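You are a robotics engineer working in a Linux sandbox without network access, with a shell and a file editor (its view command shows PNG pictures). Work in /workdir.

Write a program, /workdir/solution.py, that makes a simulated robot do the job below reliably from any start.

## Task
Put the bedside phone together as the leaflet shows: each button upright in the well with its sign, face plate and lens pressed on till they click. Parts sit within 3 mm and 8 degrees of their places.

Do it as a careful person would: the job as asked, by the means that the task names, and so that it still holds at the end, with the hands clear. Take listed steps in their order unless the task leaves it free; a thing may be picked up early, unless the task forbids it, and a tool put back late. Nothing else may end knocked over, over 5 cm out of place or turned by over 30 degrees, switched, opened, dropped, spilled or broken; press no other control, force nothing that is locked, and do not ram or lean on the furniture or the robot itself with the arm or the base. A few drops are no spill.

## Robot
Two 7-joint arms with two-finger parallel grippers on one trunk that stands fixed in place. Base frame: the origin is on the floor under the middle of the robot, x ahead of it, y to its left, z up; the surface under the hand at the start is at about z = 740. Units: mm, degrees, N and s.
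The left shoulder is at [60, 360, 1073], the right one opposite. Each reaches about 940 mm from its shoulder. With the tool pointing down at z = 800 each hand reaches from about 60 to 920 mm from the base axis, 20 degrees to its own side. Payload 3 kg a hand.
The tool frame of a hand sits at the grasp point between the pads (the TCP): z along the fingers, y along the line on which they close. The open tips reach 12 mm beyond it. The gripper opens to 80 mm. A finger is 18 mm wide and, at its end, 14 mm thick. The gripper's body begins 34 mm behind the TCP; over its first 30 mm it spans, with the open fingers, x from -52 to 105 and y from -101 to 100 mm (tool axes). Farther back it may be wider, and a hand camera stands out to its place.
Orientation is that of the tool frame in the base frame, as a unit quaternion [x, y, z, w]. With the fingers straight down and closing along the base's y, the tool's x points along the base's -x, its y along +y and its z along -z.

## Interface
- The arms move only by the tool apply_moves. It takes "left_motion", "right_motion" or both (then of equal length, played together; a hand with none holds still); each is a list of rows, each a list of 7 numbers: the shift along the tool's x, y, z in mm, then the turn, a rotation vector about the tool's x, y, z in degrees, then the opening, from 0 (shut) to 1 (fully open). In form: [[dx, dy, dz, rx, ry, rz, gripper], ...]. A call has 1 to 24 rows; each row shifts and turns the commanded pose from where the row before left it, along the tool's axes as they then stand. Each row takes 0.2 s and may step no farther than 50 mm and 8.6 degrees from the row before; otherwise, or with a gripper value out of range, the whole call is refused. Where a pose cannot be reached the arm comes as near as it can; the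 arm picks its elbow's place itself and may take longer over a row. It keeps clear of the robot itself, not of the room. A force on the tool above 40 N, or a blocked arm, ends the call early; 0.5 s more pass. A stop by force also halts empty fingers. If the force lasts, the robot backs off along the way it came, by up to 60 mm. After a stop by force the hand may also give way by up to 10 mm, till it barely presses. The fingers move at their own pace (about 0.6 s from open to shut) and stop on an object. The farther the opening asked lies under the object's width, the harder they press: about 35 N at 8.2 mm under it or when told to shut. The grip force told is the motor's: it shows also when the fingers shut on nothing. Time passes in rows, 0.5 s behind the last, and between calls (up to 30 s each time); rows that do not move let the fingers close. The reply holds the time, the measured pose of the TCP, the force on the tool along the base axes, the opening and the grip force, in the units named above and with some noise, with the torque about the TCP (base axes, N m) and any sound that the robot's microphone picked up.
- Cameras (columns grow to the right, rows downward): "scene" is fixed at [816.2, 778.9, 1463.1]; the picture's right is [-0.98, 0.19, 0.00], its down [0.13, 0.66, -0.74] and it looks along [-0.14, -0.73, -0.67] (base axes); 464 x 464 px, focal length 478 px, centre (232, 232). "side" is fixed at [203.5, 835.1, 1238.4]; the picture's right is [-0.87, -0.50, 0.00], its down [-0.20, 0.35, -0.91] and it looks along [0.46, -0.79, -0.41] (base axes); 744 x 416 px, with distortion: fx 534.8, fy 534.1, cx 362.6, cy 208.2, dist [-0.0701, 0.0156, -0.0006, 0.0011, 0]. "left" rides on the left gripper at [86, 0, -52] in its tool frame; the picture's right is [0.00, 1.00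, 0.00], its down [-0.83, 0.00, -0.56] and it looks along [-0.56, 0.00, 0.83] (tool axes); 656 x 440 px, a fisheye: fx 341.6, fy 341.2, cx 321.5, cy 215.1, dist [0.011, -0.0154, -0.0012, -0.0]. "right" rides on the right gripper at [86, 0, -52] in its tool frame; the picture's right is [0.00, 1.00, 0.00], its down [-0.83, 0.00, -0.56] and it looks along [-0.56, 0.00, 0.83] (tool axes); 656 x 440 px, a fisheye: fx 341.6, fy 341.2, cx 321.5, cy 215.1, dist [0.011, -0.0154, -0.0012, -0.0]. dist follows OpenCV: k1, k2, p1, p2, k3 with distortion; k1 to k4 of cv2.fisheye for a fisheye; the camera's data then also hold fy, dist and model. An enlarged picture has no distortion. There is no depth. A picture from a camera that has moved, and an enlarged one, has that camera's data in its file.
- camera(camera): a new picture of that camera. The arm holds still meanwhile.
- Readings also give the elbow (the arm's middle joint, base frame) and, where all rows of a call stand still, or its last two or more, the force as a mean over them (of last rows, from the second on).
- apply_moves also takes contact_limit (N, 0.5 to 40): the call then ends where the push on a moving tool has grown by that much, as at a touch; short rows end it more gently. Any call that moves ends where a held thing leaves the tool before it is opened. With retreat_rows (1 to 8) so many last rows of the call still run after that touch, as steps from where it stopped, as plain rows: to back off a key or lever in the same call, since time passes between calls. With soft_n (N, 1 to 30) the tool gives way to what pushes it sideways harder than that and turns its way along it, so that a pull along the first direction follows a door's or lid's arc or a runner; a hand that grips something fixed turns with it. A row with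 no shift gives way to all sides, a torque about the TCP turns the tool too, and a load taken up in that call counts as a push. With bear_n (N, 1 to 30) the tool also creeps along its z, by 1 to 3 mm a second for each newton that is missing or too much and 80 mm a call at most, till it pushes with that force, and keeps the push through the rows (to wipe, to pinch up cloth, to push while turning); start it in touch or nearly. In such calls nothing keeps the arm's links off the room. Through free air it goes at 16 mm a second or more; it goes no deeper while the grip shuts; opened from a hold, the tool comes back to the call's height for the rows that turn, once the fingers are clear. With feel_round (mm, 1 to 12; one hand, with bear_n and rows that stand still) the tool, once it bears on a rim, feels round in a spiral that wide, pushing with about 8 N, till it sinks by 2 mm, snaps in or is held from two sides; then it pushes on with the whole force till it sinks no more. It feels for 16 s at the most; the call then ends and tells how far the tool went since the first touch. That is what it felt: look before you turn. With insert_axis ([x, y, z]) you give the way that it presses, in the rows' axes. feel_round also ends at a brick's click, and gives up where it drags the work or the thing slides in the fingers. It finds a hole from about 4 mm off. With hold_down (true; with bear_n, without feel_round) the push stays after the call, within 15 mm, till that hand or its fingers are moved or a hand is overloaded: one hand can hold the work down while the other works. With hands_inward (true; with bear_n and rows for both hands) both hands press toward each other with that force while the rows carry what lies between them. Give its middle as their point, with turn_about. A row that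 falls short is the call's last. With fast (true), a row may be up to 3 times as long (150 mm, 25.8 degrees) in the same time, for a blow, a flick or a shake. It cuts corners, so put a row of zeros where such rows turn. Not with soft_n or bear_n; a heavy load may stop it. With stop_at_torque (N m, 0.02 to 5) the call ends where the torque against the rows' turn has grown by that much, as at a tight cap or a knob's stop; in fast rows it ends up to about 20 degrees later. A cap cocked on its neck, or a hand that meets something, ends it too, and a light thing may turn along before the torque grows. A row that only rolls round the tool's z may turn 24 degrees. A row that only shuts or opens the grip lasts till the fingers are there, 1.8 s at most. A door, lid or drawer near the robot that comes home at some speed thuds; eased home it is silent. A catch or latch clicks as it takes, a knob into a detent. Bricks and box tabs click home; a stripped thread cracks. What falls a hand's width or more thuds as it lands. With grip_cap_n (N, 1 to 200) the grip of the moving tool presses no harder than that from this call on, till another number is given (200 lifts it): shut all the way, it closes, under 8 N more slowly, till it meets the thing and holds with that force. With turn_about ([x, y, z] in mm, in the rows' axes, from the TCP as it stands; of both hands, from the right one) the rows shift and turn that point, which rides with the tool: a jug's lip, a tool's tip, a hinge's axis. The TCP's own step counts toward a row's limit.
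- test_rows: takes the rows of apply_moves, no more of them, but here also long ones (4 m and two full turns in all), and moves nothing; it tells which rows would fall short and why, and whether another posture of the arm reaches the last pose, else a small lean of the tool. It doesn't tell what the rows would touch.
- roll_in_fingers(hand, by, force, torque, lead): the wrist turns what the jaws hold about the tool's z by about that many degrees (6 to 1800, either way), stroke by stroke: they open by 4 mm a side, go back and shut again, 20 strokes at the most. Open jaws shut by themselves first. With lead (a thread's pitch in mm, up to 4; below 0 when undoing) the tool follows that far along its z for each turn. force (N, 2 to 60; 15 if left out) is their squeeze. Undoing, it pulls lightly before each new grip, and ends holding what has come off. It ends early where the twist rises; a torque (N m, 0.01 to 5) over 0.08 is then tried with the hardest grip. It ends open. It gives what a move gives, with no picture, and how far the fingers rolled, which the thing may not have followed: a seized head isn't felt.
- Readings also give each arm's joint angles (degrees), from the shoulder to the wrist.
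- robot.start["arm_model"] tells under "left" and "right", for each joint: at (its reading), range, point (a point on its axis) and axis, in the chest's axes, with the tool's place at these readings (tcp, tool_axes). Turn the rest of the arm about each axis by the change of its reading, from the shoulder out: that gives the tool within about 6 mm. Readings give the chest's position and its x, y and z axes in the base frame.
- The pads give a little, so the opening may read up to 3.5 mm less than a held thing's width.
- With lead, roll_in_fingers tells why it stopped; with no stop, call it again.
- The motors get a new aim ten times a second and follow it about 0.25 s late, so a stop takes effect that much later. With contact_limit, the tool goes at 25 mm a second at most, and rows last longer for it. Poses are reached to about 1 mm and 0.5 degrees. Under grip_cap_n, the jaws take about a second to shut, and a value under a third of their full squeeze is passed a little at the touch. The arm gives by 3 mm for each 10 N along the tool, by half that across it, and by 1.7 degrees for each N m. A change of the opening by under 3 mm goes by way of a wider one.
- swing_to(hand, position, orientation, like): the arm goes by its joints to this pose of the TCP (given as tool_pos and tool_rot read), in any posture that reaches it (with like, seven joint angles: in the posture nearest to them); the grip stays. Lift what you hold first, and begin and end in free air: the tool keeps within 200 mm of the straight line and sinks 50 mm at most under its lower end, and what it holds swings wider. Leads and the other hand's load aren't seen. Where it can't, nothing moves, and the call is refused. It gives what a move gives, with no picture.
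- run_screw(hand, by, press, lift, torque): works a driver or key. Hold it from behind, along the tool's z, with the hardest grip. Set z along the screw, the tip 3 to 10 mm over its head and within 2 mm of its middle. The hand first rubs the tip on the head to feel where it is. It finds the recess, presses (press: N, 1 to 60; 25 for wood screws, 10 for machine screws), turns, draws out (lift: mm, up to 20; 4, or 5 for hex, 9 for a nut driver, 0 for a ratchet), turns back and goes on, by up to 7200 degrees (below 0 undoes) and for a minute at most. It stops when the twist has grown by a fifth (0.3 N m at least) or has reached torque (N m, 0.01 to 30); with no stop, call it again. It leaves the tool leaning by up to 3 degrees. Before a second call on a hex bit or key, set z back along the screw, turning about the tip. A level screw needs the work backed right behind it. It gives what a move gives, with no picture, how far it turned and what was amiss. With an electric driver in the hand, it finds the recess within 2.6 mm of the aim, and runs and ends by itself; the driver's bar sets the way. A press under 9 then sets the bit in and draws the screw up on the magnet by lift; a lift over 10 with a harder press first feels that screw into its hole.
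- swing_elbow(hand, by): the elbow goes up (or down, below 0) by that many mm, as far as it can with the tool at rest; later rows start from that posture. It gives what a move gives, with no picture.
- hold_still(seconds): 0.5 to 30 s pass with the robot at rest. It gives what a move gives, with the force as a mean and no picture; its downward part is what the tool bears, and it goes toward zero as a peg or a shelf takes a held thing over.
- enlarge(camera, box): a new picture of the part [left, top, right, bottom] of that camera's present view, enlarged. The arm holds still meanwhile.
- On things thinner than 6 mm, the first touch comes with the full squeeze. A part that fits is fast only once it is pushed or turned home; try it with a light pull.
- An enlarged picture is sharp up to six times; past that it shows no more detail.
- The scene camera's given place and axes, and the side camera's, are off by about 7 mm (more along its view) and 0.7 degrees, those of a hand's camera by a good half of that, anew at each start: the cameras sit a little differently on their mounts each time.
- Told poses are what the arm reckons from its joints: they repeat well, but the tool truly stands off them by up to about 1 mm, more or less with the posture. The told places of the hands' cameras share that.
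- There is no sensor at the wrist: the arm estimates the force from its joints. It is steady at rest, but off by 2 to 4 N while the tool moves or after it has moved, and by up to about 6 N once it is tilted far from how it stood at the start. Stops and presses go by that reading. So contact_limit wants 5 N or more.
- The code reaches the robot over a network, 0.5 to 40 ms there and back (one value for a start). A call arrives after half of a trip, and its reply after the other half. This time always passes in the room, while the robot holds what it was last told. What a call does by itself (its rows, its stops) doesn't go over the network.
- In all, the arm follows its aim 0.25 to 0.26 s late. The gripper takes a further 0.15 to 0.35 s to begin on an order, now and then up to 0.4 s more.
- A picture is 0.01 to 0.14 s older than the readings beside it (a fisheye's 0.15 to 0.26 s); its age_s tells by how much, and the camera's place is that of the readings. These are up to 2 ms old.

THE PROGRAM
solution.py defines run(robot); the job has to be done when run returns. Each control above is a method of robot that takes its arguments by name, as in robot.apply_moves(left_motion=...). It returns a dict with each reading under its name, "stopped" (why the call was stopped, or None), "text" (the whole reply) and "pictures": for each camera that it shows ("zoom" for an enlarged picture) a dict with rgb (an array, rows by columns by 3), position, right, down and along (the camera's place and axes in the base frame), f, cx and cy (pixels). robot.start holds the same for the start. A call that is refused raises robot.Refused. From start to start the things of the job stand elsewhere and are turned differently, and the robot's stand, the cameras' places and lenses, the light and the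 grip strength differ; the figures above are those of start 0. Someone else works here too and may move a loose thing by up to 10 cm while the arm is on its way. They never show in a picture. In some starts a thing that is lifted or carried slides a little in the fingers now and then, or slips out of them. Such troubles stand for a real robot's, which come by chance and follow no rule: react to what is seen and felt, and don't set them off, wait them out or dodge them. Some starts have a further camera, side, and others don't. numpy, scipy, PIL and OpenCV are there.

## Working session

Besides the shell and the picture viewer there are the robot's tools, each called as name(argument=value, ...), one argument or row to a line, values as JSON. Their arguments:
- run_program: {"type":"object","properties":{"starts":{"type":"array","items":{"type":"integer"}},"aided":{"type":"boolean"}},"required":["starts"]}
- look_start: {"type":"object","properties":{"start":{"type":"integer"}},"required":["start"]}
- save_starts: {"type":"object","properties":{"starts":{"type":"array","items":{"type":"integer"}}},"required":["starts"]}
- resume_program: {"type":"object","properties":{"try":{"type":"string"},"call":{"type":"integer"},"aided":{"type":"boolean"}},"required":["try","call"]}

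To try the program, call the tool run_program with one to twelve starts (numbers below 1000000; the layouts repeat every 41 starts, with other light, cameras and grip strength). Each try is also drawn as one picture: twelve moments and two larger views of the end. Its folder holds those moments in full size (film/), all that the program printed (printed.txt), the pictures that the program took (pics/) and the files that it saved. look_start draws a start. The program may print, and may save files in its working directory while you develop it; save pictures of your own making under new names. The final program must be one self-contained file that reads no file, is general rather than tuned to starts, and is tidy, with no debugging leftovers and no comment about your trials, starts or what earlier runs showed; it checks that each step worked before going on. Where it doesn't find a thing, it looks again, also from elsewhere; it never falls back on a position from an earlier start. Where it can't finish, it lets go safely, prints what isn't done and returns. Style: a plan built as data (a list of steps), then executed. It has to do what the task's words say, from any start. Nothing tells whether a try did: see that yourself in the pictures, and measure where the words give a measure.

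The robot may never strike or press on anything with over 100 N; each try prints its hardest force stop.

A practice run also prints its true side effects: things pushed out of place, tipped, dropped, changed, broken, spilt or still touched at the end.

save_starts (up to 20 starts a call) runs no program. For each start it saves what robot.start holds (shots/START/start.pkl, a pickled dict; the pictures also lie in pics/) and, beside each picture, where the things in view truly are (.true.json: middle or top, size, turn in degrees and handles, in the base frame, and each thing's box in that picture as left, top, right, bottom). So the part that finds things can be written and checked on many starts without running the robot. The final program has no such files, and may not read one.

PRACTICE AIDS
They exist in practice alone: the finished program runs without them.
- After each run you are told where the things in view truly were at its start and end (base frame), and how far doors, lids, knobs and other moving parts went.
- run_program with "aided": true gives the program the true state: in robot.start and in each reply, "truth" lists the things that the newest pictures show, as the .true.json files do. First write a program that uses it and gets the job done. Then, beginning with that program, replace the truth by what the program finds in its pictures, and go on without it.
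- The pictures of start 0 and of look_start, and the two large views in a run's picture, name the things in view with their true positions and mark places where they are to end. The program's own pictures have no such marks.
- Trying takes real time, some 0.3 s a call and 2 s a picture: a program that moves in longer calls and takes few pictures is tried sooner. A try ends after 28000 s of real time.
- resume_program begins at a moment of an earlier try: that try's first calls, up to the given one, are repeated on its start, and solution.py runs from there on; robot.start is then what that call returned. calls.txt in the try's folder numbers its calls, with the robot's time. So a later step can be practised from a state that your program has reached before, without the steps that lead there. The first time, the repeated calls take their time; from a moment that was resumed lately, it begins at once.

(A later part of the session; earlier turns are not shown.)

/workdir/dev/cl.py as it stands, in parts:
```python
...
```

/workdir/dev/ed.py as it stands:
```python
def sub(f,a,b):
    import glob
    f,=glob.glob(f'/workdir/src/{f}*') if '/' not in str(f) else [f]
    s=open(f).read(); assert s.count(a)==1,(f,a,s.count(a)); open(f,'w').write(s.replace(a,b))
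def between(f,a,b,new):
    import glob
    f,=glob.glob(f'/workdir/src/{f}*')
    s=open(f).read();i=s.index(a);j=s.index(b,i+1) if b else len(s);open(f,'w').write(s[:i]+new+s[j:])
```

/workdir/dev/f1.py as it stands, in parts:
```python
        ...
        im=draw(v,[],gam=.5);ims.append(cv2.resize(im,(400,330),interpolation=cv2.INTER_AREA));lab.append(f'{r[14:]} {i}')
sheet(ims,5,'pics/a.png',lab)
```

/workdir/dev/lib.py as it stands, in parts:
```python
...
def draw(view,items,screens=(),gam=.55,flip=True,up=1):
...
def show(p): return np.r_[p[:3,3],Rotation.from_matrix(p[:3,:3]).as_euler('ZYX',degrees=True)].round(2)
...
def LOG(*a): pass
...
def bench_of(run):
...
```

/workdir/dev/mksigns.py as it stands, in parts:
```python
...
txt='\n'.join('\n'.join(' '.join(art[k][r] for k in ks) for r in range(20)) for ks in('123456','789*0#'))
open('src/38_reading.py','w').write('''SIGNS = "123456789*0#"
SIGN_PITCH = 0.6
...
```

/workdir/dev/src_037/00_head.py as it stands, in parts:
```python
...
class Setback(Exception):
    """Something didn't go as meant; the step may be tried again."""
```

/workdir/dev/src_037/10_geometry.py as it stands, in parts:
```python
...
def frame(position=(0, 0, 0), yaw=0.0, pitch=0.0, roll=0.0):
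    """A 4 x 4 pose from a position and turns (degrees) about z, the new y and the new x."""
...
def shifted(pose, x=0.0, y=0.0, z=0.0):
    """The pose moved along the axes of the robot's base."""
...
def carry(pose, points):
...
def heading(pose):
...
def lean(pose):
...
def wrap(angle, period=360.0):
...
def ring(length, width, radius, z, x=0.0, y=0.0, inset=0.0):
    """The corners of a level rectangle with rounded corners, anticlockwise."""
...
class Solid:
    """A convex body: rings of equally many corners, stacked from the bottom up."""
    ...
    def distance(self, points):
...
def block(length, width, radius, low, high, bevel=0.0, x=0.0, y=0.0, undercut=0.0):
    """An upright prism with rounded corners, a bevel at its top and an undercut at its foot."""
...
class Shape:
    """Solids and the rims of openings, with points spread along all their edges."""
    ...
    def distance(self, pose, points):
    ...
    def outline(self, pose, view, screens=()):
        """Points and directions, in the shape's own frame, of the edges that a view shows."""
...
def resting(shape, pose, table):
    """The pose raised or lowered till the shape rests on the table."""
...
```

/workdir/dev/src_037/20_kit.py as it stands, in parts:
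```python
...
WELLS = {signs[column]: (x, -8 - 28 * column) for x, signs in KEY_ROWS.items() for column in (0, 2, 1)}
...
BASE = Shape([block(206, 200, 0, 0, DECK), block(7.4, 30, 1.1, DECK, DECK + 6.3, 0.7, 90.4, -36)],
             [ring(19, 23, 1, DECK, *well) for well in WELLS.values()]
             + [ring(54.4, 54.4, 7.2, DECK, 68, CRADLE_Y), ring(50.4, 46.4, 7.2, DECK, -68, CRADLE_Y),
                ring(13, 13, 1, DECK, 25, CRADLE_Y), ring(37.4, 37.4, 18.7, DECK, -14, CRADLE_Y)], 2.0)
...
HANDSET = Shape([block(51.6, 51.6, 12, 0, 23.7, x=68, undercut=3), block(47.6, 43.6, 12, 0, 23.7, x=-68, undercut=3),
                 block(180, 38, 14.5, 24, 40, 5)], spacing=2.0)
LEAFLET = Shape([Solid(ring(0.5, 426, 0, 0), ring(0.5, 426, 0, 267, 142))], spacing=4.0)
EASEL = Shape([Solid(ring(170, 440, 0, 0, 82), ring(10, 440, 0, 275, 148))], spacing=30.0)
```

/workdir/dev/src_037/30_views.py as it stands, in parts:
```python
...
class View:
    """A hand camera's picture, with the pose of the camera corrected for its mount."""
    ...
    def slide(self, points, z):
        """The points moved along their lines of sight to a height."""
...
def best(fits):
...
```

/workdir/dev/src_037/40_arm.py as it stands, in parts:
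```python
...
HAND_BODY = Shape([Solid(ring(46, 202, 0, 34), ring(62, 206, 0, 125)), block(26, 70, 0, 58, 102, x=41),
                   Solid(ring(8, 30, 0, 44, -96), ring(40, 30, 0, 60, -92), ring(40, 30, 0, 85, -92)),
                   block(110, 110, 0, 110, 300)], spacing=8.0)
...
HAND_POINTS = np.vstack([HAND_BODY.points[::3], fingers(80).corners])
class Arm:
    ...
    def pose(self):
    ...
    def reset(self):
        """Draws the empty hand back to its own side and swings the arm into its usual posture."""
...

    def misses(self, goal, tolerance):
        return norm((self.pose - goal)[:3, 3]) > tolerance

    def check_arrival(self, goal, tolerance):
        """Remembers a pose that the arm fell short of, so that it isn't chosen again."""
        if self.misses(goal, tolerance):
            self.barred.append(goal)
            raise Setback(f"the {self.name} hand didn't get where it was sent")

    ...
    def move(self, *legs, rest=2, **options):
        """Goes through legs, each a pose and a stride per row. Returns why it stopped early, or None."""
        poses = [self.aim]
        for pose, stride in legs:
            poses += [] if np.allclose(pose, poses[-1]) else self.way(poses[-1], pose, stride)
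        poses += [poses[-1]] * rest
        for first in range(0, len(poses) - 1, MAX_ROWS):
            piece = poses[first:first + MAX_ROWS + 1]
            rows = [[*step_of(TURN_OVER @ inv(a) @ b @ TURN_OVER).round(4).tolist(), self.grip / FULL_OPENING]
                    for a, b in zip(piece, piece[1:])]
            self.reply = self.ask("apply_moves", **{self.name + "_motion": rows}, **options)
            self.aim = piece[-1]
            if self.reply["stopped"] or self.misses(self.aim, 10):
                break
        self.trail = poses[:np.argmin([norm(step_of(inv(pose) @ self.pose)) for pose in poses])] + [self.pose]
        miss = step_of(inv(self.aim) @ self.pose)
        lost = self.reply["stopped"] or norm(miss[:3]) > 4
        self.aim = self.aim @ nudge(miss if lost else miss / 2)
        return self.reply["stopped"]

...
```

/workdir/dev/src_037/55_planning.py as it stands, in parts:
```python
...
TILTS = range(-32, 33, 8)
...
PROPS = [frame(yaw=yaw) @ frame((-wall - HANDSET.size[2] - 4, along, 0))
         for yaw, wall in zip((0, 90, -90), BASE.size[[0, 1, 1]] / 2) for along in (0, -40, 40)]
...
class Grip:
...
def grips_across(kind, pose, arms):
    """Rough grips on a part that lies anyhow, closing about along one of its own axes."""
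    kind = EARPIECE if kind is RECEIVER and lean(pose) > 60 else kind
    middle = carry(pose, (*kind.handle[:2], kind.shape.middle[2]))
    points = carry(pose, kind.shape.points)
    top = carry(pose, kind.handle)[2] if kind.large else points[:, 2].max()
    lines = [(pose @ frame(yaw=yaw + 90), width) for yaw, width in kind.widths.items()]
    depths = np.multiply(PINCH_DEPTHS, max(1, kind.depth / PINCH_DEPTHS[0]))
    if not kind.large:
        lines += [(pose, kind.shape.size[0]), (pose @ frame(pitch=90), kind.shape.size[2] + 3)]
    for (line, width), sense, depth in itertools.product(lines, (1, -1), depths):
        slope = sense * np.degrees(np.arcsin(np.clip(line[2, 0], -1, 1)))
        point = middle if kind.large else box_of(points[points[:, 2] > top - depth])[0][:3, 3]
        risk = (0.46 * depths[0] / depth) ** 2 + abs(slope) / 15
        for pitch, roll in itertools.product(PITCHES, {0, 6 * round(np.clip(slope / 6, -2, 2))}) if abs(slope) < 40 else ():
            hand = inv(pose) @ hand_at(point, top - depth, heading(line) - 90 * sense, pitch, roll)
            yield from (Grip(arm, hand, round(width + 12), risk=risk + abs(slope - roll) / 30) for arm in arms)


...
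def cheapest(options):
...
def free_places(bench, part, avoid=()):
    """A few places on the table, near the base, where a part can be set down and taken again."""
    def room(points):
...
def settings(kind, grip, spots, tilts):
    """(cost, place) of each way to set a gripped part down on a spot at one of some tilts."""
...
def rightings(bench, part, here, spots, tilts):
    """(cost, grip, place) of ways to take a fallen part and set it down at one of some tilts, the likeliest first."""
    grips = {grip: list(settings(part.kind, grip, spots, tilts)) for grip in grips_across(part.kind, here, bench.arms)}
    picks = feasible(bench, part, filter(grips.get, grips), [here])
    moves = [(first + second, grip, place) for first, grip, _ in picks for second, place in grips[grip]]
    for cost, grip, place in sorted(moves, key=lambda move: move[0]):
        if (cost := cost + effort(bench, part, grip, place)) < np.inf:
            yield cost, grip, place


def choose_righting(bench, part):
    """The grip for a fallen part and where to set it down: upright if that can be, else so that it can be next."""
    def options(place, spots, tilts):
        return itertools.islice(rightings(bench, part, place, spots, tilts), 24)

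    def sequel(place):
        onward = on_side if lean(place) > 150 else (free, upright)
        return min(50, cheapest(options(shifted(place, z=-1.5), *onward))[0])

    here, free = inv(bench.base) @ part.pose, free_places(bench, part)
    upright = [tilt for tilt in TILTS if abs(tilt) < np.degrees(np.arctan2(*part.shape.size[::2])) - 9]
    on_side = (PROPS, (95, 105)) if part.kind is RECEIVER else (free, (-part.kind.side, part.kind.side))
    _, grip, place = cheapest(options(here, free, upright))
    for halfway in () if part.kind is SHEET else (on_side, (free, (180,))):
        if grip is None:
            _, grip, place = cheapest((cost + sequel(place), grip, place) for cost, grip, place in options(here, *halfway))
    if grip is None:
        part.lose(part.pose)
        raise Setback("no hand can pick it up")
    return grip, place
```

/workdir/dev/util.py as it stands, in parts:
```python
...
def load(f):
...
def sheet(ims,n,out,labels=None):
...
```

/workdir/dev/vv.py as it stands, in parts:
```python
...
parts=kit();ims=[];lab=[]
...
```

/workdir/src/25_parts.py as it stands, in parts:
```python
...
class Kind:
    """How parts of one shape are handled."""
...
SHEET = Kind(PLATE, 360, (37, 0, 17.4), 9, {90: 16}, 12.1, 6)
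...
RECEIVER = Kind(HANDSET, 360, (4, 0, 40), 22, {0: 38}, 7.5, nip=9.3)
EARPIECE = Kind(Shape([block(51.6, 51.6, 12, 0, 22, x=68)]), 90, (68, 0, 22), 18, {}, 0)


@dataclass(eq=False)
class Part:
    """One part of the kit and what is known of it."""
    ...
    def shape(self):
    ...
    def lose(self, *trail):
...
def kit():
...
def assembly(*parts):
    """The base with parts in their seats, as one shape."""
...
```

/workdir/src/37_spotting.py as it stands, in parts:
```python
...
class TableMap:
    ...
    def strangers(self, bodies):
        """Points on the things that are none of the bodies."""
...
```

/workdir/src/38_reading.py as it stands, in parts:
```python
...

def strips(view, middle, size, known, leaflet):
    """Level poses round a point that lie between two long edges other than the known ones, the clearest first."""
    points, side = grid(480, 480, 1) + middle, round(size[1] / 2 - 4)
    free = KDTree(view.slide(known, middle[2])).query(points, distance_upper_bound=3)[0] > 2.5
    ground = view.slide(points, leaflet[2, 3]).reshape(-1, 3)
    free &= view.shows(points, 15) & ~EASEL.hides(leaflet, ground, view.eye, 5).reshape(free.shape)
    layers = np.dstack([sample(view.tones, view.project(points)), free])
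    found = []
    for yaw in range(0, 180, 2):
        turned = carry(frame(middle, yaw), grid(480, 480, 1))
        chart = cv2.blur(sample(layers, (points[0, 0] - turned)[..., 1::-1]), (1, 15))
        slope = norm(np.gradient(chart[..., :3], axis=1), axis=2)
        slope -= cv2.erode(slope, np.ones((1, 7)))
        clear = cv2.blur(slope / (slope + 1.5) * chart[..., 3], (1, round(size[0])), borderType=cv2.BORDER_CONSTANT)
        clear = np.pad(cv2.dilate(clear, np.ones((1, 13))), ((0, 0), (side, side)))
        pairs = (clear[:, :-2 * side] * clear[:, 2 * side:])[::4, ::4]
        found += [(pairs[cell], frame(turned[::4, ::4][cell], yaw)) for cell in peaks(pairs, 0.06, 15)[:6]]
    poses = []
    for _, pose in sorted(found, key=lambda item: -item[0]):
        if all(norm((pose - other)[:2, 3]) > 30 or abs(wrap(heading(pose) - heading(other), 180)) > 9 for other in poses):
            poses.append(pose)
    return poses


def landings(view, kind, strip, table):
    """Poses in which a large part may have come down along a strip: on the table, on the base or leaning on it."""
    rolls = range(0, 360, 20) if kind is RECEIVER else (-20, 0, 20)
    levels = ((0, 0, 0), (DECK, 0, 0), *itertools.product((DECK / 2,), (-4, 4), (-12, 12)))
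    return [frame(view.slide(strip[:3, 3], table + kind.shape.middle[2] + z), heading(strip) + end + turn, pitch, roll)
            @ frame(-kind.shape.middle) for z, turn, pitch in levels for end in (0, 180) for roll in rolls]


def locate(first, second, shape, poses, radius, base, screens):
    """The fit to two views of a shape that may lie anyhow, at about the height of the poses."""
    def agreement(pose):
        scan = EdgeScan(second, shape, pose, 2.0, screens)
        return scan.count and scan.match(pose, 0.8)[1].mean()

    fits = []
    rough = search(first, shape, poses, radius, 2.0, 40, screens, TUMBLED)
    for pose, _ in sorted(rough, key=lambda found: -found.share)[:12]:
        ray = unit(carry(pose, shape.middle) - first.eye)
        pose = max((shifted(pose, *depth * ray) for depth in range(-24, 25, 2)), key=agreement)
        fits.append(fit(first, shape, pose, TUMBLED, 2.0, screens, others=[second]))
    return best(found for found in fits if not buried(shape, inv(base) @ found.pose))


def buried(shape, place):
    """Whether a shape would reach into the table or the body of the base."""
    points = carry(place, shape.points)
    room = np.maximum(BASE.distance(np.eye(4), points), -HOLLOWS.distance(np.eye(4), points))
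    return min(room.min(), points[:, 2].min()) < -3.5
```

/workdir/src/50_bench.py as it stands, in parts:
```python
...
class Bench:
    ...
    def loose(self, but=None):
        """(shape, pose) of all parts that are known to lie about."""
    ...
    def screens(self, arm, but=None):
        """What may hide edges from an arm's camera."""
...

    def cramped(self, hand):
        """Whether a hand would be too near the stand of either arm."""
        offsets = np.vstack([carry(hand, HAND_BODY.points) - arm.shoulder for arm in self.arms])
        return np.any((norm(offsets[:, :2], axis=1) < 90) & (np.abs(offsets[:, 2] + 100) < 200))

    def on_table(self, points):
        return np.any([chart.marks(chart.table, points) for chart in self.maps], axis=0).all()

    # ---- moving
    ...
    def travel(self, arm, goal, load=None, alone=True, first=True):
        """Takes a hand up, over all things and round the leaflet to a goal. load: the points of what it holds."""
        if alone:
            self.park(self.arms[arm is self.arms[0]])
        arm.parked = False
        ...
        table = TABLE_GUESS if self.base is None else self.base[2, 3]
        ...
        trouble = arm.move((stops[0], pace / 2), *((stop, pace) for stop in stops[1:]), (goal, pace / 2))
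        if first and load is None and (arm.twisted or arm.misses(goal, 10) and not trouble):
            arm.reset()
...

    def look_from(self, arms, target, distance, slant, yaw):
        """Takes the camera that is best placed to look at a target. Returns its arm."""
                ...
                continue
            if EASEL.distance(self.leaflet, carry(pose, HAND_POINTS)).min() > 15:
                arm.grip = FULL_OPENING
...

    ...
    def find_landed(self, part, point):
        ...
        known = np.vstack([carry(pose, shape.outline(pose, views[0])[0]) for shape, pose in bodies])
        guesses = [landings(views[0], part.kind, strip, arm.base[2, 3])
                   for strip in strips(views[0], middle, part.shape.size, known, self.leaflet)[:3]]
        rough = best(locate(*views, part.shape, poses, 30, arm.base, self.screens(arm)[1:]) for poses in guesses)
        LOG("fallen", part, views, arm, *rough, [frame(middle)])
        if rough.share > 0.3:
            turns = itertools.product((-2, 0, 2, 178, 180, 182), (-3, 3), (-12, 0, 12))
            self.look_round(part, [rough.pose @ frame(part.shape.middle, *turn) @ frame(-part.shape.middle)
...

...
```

View /workdir/runs/039_start20/film.png

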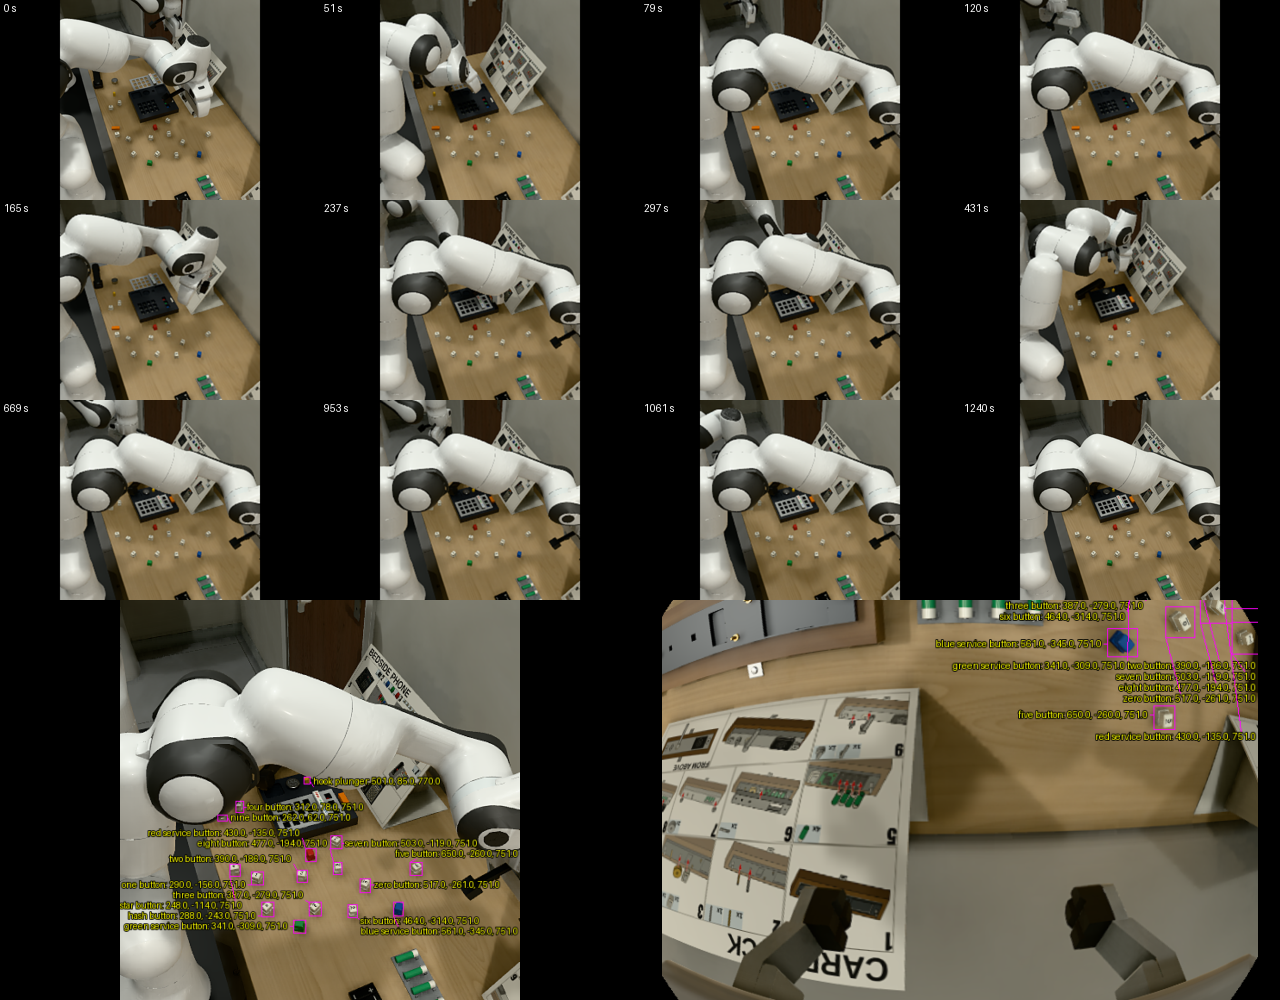

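```bash
cd /workdir; python - <<'E'
import sys;sys.path.insert(0,'dev')
from ed import *
s=open('src/20_kit.py').read()
sub('20',"ring(10, 440, 0, 275, 148))], spacing=30.0)\n","""ring(10, 440, 0, 275, 148))], spacing=30.0)
# Other tall things may stand in line with the leaflet, and a wall right behind it.
BACKDROP = Shape([Solid(*EASEL.solids[0].rings * (1, 6, 1)), block(1000, 2640, 0, 0, 900, x=643)], spacing=300.0)
""")
sub('50',"if EASEL.distance(self.leaflet, carry(pose, HAND_POINTS)).min() > 15:","if BACKDROP.distance(self.leaflet, carry(pose, HAND_POINTS)).min() > 15:")
between('50','    def cramped','    def on_table','''    def cramped(self, hand):
        """Whether a hand would be too near the stand of either arm, or reach beyond the leaflet's back."""
        points = carry(hand, HAND_BODY.points)
        offsets = np.vstack([points - arm.shoulder for arm in self.arms])
        near = (norm(offsets[:, :2], axis=1) < 90) & (np.abs(offsets[:, 2] + 100) < 200)
        return near.any() or points[:, 0].max() > self.leaflet[0, 3] + EASEL.size[0]

''')
between('50','        if first and load is None and','    def look_from','''        if first and load is None and not trouble and (arm.twisted or arm.misses(goal)):
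            arm.reset()
            self.travel(arm, goal, alone=alone, first=False)
        if load is None or not trouble:
            arm.check_arrival(goal)
        if trouble:
            raise Setback(trouble)

''')
sub('40','''    def misses(self, goal, tolerance):
        return norm((self.pose - goal)[:3, 3]) > tolerance

    def check_arrival(self, goal, tolerance):''','''    def misses(self, goal):
        return norm((self.pose - goal)[:3, 3]) > 10

    def check_arrival(self, goal):''')
sub('40','self.misses(goal, tolerance)','self.misses(goal)')
sub('40','self.misses(self.aim, 10)','self.misses(self.aim)')
sub('50',"itertools.product((-2, 0, 2, 178, 180, 182), (-3, 3), (-12, 0, 12))","itertools.product((-3, 0, 3, 177, 180, 183), (-3, 0, 3), (-10, 0, 10))")
E
grep -n "misses\|check_arrival" src/*.py | grep -v "def \|35_"
cat > dev/f4.py <<'E'
from lib import *
# benchmark set of wide views with the true pose
D=[]
for r in sorted(glob.glob('runs/039_*')):
    b,P=bench_of(r)
    import re
    sh={int(a):float(c) for a,c in re.findall(r'#(\d+) (\d\.\d\d)',open(r+'/log.txt').read())}
    for i,e in enumerate(P):
        if e[0]!='fallen' or e[1]!='handset' or abs(e[5][0,0]-1)>1e-9: continue
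        T=None
        for j in range(i,len(P)):
            if P[j][0]=='pick' or P[j][0]=='fallen' and sh[j]>.47: T=P[j][4];break
        if r.endswith('38'): T=b.base@frame((0,35,55),3,0,0)@frame(-HANDSET.middle)
        if T is None or norm(T[:2,3]-e[5][:2,3])>190 or sum(d[0].startswith(r[14:]+':') and norm(d[5]-T)<4 for d in D)>1: continue
        D.append((f'{r[14:]}:{i}',e[2],e[3],e[5],e[7],T,e[6],b.leaflet,{n:p.pose for n,p in b.parts.items()}))
pickle.dump(D,open('dev/wide.pkl','wb'));print(len(D))
E
python dev/f4.py
cat > dev/f5.py <<'E'
from lib import *
import inspect,multiprocessing as mp
D=pickle.load(open('dev/wide.pkl','rb'));parts=kit()
src=open('src/38_reading.py').read();src=src[src.index('def strips'):src.index('def landings')]
def one(d):
    n,pics,m,mid,base,T,seated,lf,poses=d;out=''
    for p in pics:
        v=View(p,m);ph=assembly(*(parts[k] for k in seated))
        B=[(ph,base)]+[(parts[k].shape,q) for k,q in poses.items() if k in WELLS and q is not None]
        known=np.vstack([carry(q,s.outline(q,v)[0]) for s,q in B])
        S=strips(v,mid[:3,3],HANDSET.size,known,lf)
        a,c=v.slide(carry(T,[(-80,0,20),(80,0,20)]),mid[2,3]);h=np.degrees(np.arctan2(*(c-a)[1::-1]))
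        k=[i for i,s in enumerate(S[:9]) if norm(s[:3,3]-(a+c)/2)<32 and abs(wrap(heading(s)-h,180))<3.1]
        out+=str(k[0]) if k else '-'
    return out
for subs in eval(sys.argv[1]):
    s=src
    for a,c in subs: assert a in s,a;s=s.replace(a,c)
    exec(s,globals())
    with mp.Pool(2) as p: R=p.map(one,D,1)
    t=''.join(R);print([c for a,c in subs],'\n  ',' '.join(R),t.count('0'),sum(map(t.count,'012')),len(t),flush=True)
print('  ',' '.join(d[0] for d in D))
E
export OMP_NUM_THREADS=1 OPENBLAS_NUM_THREADS=1; time python dev/f5.py "[[],[('0.06, 15','0.01, 15')],[('0.06, 15','0.01, 15'),('(1, 7)','(1, 13)')],[('0.06, 15','0.01, 15'),('(1, 7)','(1, 13)'),('+ 1.5','+ 0.6')]]"
```

```text
src/40_arm.py:83:        if self.misses(goal):
src/40_arm.py:149:            if self.reply["stopped"] or self.misses(self.aim):
src/50_bench.py:97:        if first and load is None and not trouble and (arm.twisted or arm.misses(goal)):
src/50_bench.py:101:            arm.check_arrival(goal)
src/50_bench.py:267:        misses = [step_of(inv(arm.base @ seat) @ pose) for seat in part.seats]
src/50_bench.py:268:        part.pose, part.seated = pose, any(norm(miss[:3]) < 3.5 and norm(miss[3:]) < 5 for miss in misses)
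43
[] 
   10 00 01 00 20 00 00 20 00 00 00 10 00 00 00 00 02 01 00 00 02 00 00 12 00 00 00 03 00 00 00 00 -0 10 00 00 2- 00 00 00 00 5- 2- 67 80 86
['0.01, 15'] 
   10 00 01 00 20 00 00 20 00 00 00 10 00 00 00 00 02 01 00 00 02 00 00 12 00 00 00 03 00 00 00 00 -0 10 00 00 2- 00 00 00 00 5- 2- 67 80 86
['0.01, 15', '(1, 13)'] 
   1- 00 01 00 20 01 00 20 00 00 00 10 0- 00 00 00 03 00 00 00 03 00 00 12 00 00 00 03 00 -0 00 00 -1 10 00 00 21 00 00 00 00 -- 3- 63 75 86
['0.01, 15', '(1, 13)', '+ 0.6'] 
   1- 00 01 00 20 01 00 30 00 00 10 11 0- 00 00 00 02 00 00 00 03 00 00 12 00 00 00 15 00 -0 00 00 -0 -0 00 01 21 00 00 00 00 4- 3- 60 74 86
   1:17 1:21 1:25 1:28 1:31 1:35 1:38 1:41 1:45 12:20 12:24 12:27 12:31 12:34 12:37 14:20 14:27 14:29 14:32 14:35 14:39 14:42 14:45 20:17 20:24 20:28 20:31 20:33 22:17 22:20 22:23 22:26 22:30 22:33 22:37 25:18 25:20 33:17 33:21 33:25 33:28 38:18 38:22
real	5m16.256s
user	10m10.158s
sys	0m7.840s
```

```bash
cd /workdir; python - <<'E'
import sys;sys.path.insert(0,'dev')
from ed import *
sub('38',"if not buried(shape, inv(base) @ found.pose))","if sunk(shape, inv(base) @ found.pose) < 0.3 * radius)")
sub('38','''def buried(shape, place):
    """Whether a shape would reach''','''def sunk(shape, place):
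    """How deep a shape would reach''')
sub('38',"return min(room.min(), points[:, 2].min()) < -3.5","return -min(room.min(), points[:, 2].min())")
between('50','        guesses = [landings','        LOG("fallen", part, views, arm, *rough','''        guesses = strips(views[0], middle, part.shape.size, known, self.leaflet)[:3]
        guesses.append(frame((*part.trail[-1][:2, 3], middle[2] + 10), heading(part.trail[-1])))
        rough = best(locate(*views, part.shape, landings(views[0], part.kind, guess, arm.base[2, 3]), 30, arm.base,
                            self.screens(arm)[1:]) for guess in guesses)
''')
E
cat > dev/f3.py <<'E'
from lib import *
import time
C=sys.argv[1:]
def one(c):
    r,i=c.split(':');b,P=bench_of('runs/'+r.replace('_','_start'));e=P[int(i)];del P
    views=[View(p,e[3]) for p in e[2]];base=e[7];part=b.parts[e[1]]
    for n,p in b.parts.items(): p.seated=n in e[6]
    part.pose=None;arm=b.arms[0];arm.base=base
    mid=np.r_[e[5][:2,3],base[2,3]+40];t=time.time()
    known=np.vstack([carry(p,s.outline(p,views[0])[0]) for s,p in [(b.phone,base)]+b.loose()])
    S=strips(views[0],mid,part.shape.size,known,b.leaflet)[:3]+[base@frame((0,64,50))]
    scr=b.screens(arm)[1:]
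    F=[locate(*views,part.shape,landings(views[0],part.kind,s,base[2,3]),30,base,scr) for s in S]
    f=best(F);print(c,[round(float(x.share),2) for x in F],f.share and show(inv(base)@f.pose).round(),round(time.time()-t),flush=True)
    return cv2.resize(draw(views[0],[(part.shape,f.pose)] if f.share else [],gam=.5),(500,420),interpolation=cv2.INTER_AREA)
import multiprocessing as mp
with mp.Pool(2) as p: ims=p.map(one,C,1)
sheet(ims,4,'pics/a.png',C)
E
export OMP_NUM_THREADS=1 OPENBLAS_NUM_THREADS=1; python dev/f3.py 039_22:37 039_12:20 039_14:18 039_14:20 039_14:24 039_14:27 039_38:18 039_38:20 039_38:22 039_14:29; cat dev/h2.py
```

```text
039_12:20 [0.47, 0.33, 0.32, 0.0] [  47.  196.   -5. -111.   -0.   -1.] 35
039_22:37 [0.51, 0.0, 0.21, 0.27] [ -3. 158.  -3.  -0.   0.  -1.] 35
039_14:18 [0.55, 0.0, 0.0, 0.23] [ 19. 265.  -4.   4.  -0.  -1.] 33
039_14:20 [0.58, 0.26, 0.29, 0.26] [ 19. 264.  -4.   4.  -0.  -0.] 35
039_14:24 [0.57, 0.0, 0.28, 0.24] [  2. 257.  -4.  -3.  -0.  -1.] 35
039_14:27 [0.53, 0.25, 0.21, 0.24] [-29. 220.  36.  25.  -0. 179.] 35
039_38:18 [0.28, 0.0, 0.0, 0.3] [-4. 65. 53.  7.  6. 90.] 32
039_38:20 [0.41, 0.19, 0.51, 0.41] [-1. 63. 48.  9.  2. 90.] 34
039_38:22 [0.28, 0.32, 0.27, 0.19] [-214. -174.   31.  -91.    2.   57.] 36
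039_14:29 [0.54, 0.38, 0.26, 0.26] [-29. 219.  37.  25.  -0. 179.] 34
from lib import *
import time
b,P=bench_of('runs/033_start33');b.strangers=np.load('runs/033_start33/strangers.npy');T=b.base[2,3]
b.on_table=lambda p:((np.asarray(p)[:,0]>b.base[0,3]-270)&(np.asarray(p)[:,1]<b.base[1,3]+400)).all()
h=b.parts['handset'];h.seated=False
def ang(g,pose): return g.arm.name[0]+str(show(pose@g.hand)[2:].round().astype(int))
for yaw,roll in((77,180),(-100,180),(30,180),(130,180)):
    h.pose=resting(HANDSET,frame((602,231,0),yaw,0,roll),T);print(yaw,roll,end=': ')
    for k in range(3):
        t=time.time()
        try: g,pl=choose_righting(b,h)
        except Setback: print('NONE',end='');break
        print(ang(g,h.pose),'->',ang(g,b.base@pl),show(b.base@pl)[[0,1,3,5]].round(),f'{time.time()-t:.0f}s',end=' | ')
        if lean(pl)<45: break
        h.pose=shifted(b.base@pl,z=-1.5)
    print()
```

```bash
cd /workdir; python dev/cl.py runs/039_start20 right 283 290; cat > dev/h3.py <<'E'
from lib import *
import time
def prep(r,clear=True):
    b,P=bench_of(r);b.strangers=np.load(r+'/strangers.npy')
    b.on_table=lambda p:((np.asarray(p)[:,0]>b.base[0,3]-262)&(np.asarray(p)[:,1]<b.base[1,3]+385)).all()
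    for n,p in b.parts.items():
        if clear: p.seated=True
    h=b.parts['handset'];h.seated=False
    return b,P,h
def ang(g,pose): return g.arm.name[0]+str(show(pose@g.hand).round().astype(int))
def go(b,h):
    for k in range(3):
        t=time.time()
        try: g,pl=choose_righting(b,h)
        except Setback: print('NONE',end='');break
        print(ang(g,h.pose),round(g.risk,2),'->',ang(g,b.base@pl),show(pl)[[0,1,3,5]].round(),f'{time.time()-t:.0f}s',end=' | ')
        if lean(pl)<45: break
        h.pose=shifted(b.base@pl,z=-1.5)
    print()
if __name__=='__main__':
  for r,i in(('runs/039_start25',19),('runs/039_start20',30),('runs/039_start20',31),('runs/039_start33',28)):
    b,P,h=prep(r);h.pose=P[i][4];print(r,show(h.pose),carry(h.pose,EARPIECE.shape.corners)[:,2].max());go(b,h)
  b,P,h=prep('runs/039_start38');h.pose=b.base@frame((-1,63,48),9,2,90);go(b,h)
E
python dev/h3.py;  python dev/vv.py 039_20:30 039_20:30r 039_20:29
```

```text
283 apply r 559.1 [ 631 -540 1044] [0 0 0] 79.9 [0 0 1] J [ -2  10 -17 110   3  60 -20] E [ 195 -388 1369]
284 apply r 564.1 [488 203 832] [138  54  10] 64.1 [-2 -1  0] J [ 62  68   7  51 -51  96 -55] E [ 205  -70 1114]
286 apply r 565.7 [499 183 816] [138  54  10] 64.1 [-3  0  0] J [ 60  65   6  58 -52  91 -53] E [ 214  -78 1130]
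287 apply r 568.0 [513 165 800] [138  54  10] 64.1 [-2  0  0] J [ 58  65   6  62 -52  88 -52] E [ 223  -84 1134]
288 apply r 569.6 [512 165 800] [139  54  10] 0.0 [-1  0  0] J [ 58  65   6  62 -52  88 -52] E [ 222  -83 1133]
289 apply r 571.3 [512 165 799] [139  54  10] 64.3 [-1  0  0] J [ 58  65   6  62 -52  88 -52] E [ 222  -83 1133]
290 apply r 573.6 [486 201 842] [139  54  10] 64.3 [-1  0  0] J [ 62  66   6  54 -51  95 -55] E [ 204  -72 1128]
runs/039_start25 [ 741.15  337.16  778.66    0.85    0.04 -179.84] 778.700309570894
NONE
runs/039_start20 [462.76 116.46 773.61  40.12   7.74 -67.42] 798.3905836335799
r[513 165 800 136  46   9] 0.9 -> r[ 454 -151  758  134  -21   -1] [ -90. -195.   45.    0.] 4s | 
runs/039_start20 [ 452.45  142.81  785.2    46.18   11.12 -105.84] 799.3352602904002
r[486 205 799 136  54   0] 1.44 -> r[ 448 -147  773  125  -28   -2] [ -90. -195.   45.  -24.] 2s | 
runs/039_start33 [659.06 218.23 761.34   3.2   -1.93  89.95] 789.9024659165215
l[727 209 790 -87  54   0] 0.52 -> l[ 577  133  762 -137  -28    0] [-165.  195.  -45.    8.] 2s | 
l[793  84 807 -81 -10   0] 0.41 -> l[591 129 790  -1  -5   2] [-147.   40.   90.   95.] 44s | l[593 129 790   0  46   0] 0.21 -> l[598 146 766 -90 -33   0] [-195.  105.    0.   16.] 2s | 
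```

View /workdir/pics/a.png

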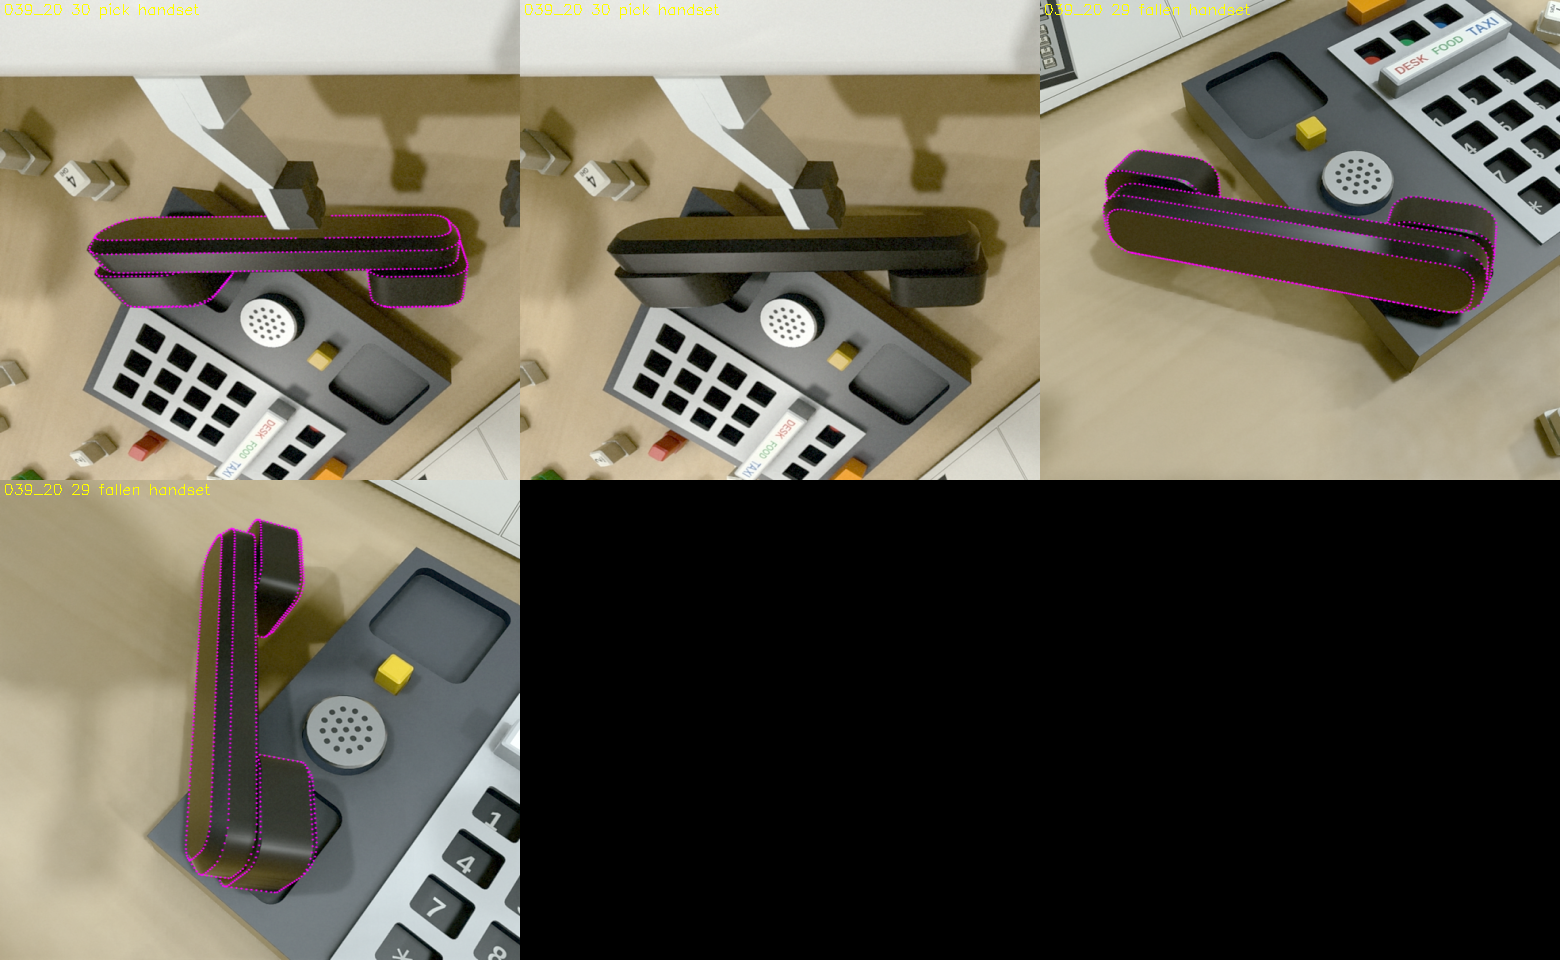

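```bash
cd /workdir; python - <<'E'
import sys;sys.path.insert(0,'dev')
from ed import *
between('25','EARPIECE = ','@dataclass(eq=False)\nclass Part','''# A handset that has rolled over is taken by the flat ends of its earpiece or its mouthpiece.
CUPS = [Kind(Shape([block(length, width, 0, 1, 22, x=x)]), 180, (x, 0, 22), 18, {}, 0)
        for length, width, x in ((51.6, 31, 68), (47.6, 23, -68))]


''')
sub('55',"    kind = EARPIECE if kind is RECEIVER and lean(pose) > 60 else kind\n","")
sub('55',"    grips = {grip: list(settings(part.kind, grip, spots, tilts)) for grip in grips_across(part.kind, here, bench.arms)}\n",
"""    pieces = CUPS if part.kind is RECEIVER and lean(here) > 60 else [part.kind]
    grips = {grip: list(settings(part.kind, grip, spots, tilts))
             for piece in pieces for grip in grips_across(piece, here, bench.arms)}
""")
between('55','    def options(place, spots, tilts):',None,'''    def sequel(place):
        onward = rightings(bench, part, shifted(place, z=-1.5), *(on_side if lean(place) > 150 else upright))
        return next(onward, [50])[0]

    here, free = inv(bench.base) @ part.pose, free_places(bench, part)
    upright = free, [tilt for tilt in TILTS if abs(tilt) < np.degrees(np.arctan2(*part.shape.size[::2])) - 9]
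    on_side = (PROPS, (95, 105)) if part.kind is RECEIVER else (free, (-part.kind.side, part.kind.side))
    for goal in [upright] if part.kind is SHEET else [upright, on_side, (free, (180,))]:
        moves = list(itertools.islice(rightings(bench, part, here, *goal), 24))
        if goal is not upright:
            moves = [(cost + sequel(place), grip, place) for cost, grip, place in moves]
        if moves:
            return cheapest(moves)[1:]
    part.lose(part.pose)
    raise Setback("no hand can pick it up")


''')
E
sed -i 's/,carry(h.pose,EARPIECE.shape.corners)\[:,2\].max()//' dev/h3.py; cat > dev/h4.py <<'E'
from h3 import *
import multiprocessing as mp,io,contextlib
def one(a):
    r,k=a;b,P,h=prep(r);g=np.random.default_rng(k)
    while True:
        pl=resting(HANDSET,frame((g.uniform(-90,70),g.uniform(130,290),0),g.choice([0,180])+g.normal(0,35),0,180),0)
        if BASE.distance(np.eye(4),carry(pl,HANDSET.points)).min()>0 and EASEL.distance(b.leaflet,carry(b.base@pl,HANDSET.points)).min()>0: break
    h.pose=b.base@pl;o=io.StringIO()
    with contextlib.redirect_stdout(o): go(b,h)
    import re
    print(r[14:],show(pl)[[0,1,3]].round(),re.sub(r'\[[^\]]*\] ?','',o.getvalue()).strip(),flush=True)
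R=['runs/039_start%d'%s for s in (1,20,25,33,38)]+['runs/033_start27','runs/033_start34','runs/037_start133']
with mp.Pool(2) as p: p.map(one,[(r,k+10*i) for i,r in enumerate(R) for k in range(2)],1)
E
export OMP_NUM_THREADS=1 OPENBLAS_NUM_THREADS=1; python dev/h3.py; timeout 450 python dev/h4.py
```

```text
runs/039_start25 [ 741.15  337.16  778.66    0.85    0.04 -179.84]
l[673 338 775 -89 -32   0] 0.22 -> l[617  30 770 -90  53   0] [ -40. -144.    0.  -95.] 73s | l[617  39 785 -90 -25   0] 0.85 -> l[462 -10 764 -90  54   0] [-195. -165.   -0.  -16.] 4s | 
runs/039_start20 [462.76 116.46 773.61  40.12   7.74 -67.42]
NONE
runs/039_start20 [ 452.45  142.81  785.2    46.18   11.12 -105.84]
r[395 106 816 152  52  20] 1.1 -> r[ 401 -246  769 -179  -28    0] [ -90. -195.   90.  -24.] 4s | 
runs/039_start33 [659.06 218.23 761.34   3.2   -1.93  89.95]
l[727 208 786 -87  46   0] 1.04 -> l[ 573  129  767 -137  -28   -1] [-165.  195.  -45.   16.] 3s | 
r[659  61 808  99 -20   0] 1.05 -> r[ 521 -116  765   46   54   -1] [-165. -195.  -45.   16.] 2s | 
1 [ 12. 173.   4.] l0.21 -> l73s | l0.32 -> l4s |
1 [ -8. 282. -46.] l0.21 -> l76s | l0.85 -> l4s |
20 [ 45. 198. 154.] l0.21 -> l72s | r0.85 -> r4s |
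20 [-69. 210. 162.] l0.21 -> l73s | r0.85 -> r4s |
25 [ -45.  204. -169.] l0.21 -> l70s | l0.56 -> l3s |
25 [ 35. 227.  59.] l0.21 -> l67s | l0.85 -> l3s |
33 [-52. 199.  -7.] l0.21 -> l77s | l0.85 -> l4s |
33 [ -62.  287. -118.] l0.21 -> l78s | l0.32 -> l4s |
38 [ 27. 241.  27.] l0.21 -> l54s | r0.21 -> r2s |
38 [  63.  253. -162.] l0.21 -> l53s | r0.21 -> r2s |
27 [ 36. 263. 131.] l0.21 -> l57s | r0.32 -> r3s |
27 [ 61. 179.  44.] l0.21 -> l57s | r0.32 -> r3s |
```

```bash
cd /workdir; python - <<'E'
import sys;sys.path.insert(0,'dev')
from ed import *
sub('25',"block(length, width, 0, 1, 22, x=x)]), 180, (x, 0, 22)","block(length, width, 0, 1, 19, x=x)]), 180, (x, 0, 19)")
sub('55',"""            moves = [(cost + sequel(place), grip, place) for cost, grip, place in moves]
""","""            sequels = {key: sequel(place) for key, place in {move[2].tobytes(): move[2] for move in moves}.items()}
            moves = [(cost + sequels[place.tobytes()], grip, place) for cost, grip, place in moves]
""")
E
export OMP_NUM_THREADS=1 OPENBLAS_NUM_THREADS=1; python dev/h3.py
```

```text
runs/039_start25 [ 741.15  337.16  778.66    0.85    0.04 -179.84]
l[673 338 775 -89 -32   0] 0.22 -> l[617  30 770 -90  53   0] [ -40. -144.    0.  -95.] 15s | l[617  37 783 -90 -25   0] 0.56 -> l[462  -8 762 -90  54   0] [-195. -165.   -0.  -16.] 3s | 
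runs/039_start20 [462.76 116.46 773.61  40.12   7.74 -67.42]
r[512 165 797 134  30   7] 1.42 -> r[ 450 -147  766  134  -29   -1] [ -90. -195.   45.   -8.] 5s | 
runs/039_start20 [ 452.45  142.81  785.2    46.18   11.12 -105.84]
r[396 105 816 152  52  20] 1.1 -> r[ 401 -246  768 -179  -28    0] [ -90. -195.   90.  -24.] 3s | 
runs/039_start33 [659.06 218.23 761.34   3.2   -1.93  89.95]
l[727 210 786 -87  46   0] 1.04 -> l[ 573  129  766 -137  -28   -1] [-165.  195.  -45.   16.] 2s | 
r[659  62 803  99 -20   0] 0.52 -> r[ 517 -119  762   46   54   -1] [-165. -195.  -45.   16.] 2s | 
```

```bash
cd /workdir && cat dev/mk && wc -l src/*.py && ls runs | tail -5
```

```text
#!/bin/bash
cd /workdir; cat src/*.py dev/w_log.py dev/t1.py > solution.py; python -c "import ast;ast.parse(open('solution.py').read())" && python -m pyflakes solution.py 2>/dev/null | head
   23 src/00_head.py
  158 src/10_geometry.py
   30 src/20_kit.py
   78 src/25_parts.py
  142 src/30_views.py
   92 src/35_finding.py
  108 src/37_spotting.py
  179 src/38_reading.py
  193 src/40_arm.py
  358 src/50_bench.py
  207 src/55_planning.py
  265 src/60_hands.py
   51 src/90_plan.py
 1884 total
039_start20
039_start22
039_start25
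039_start33
039_start38
```

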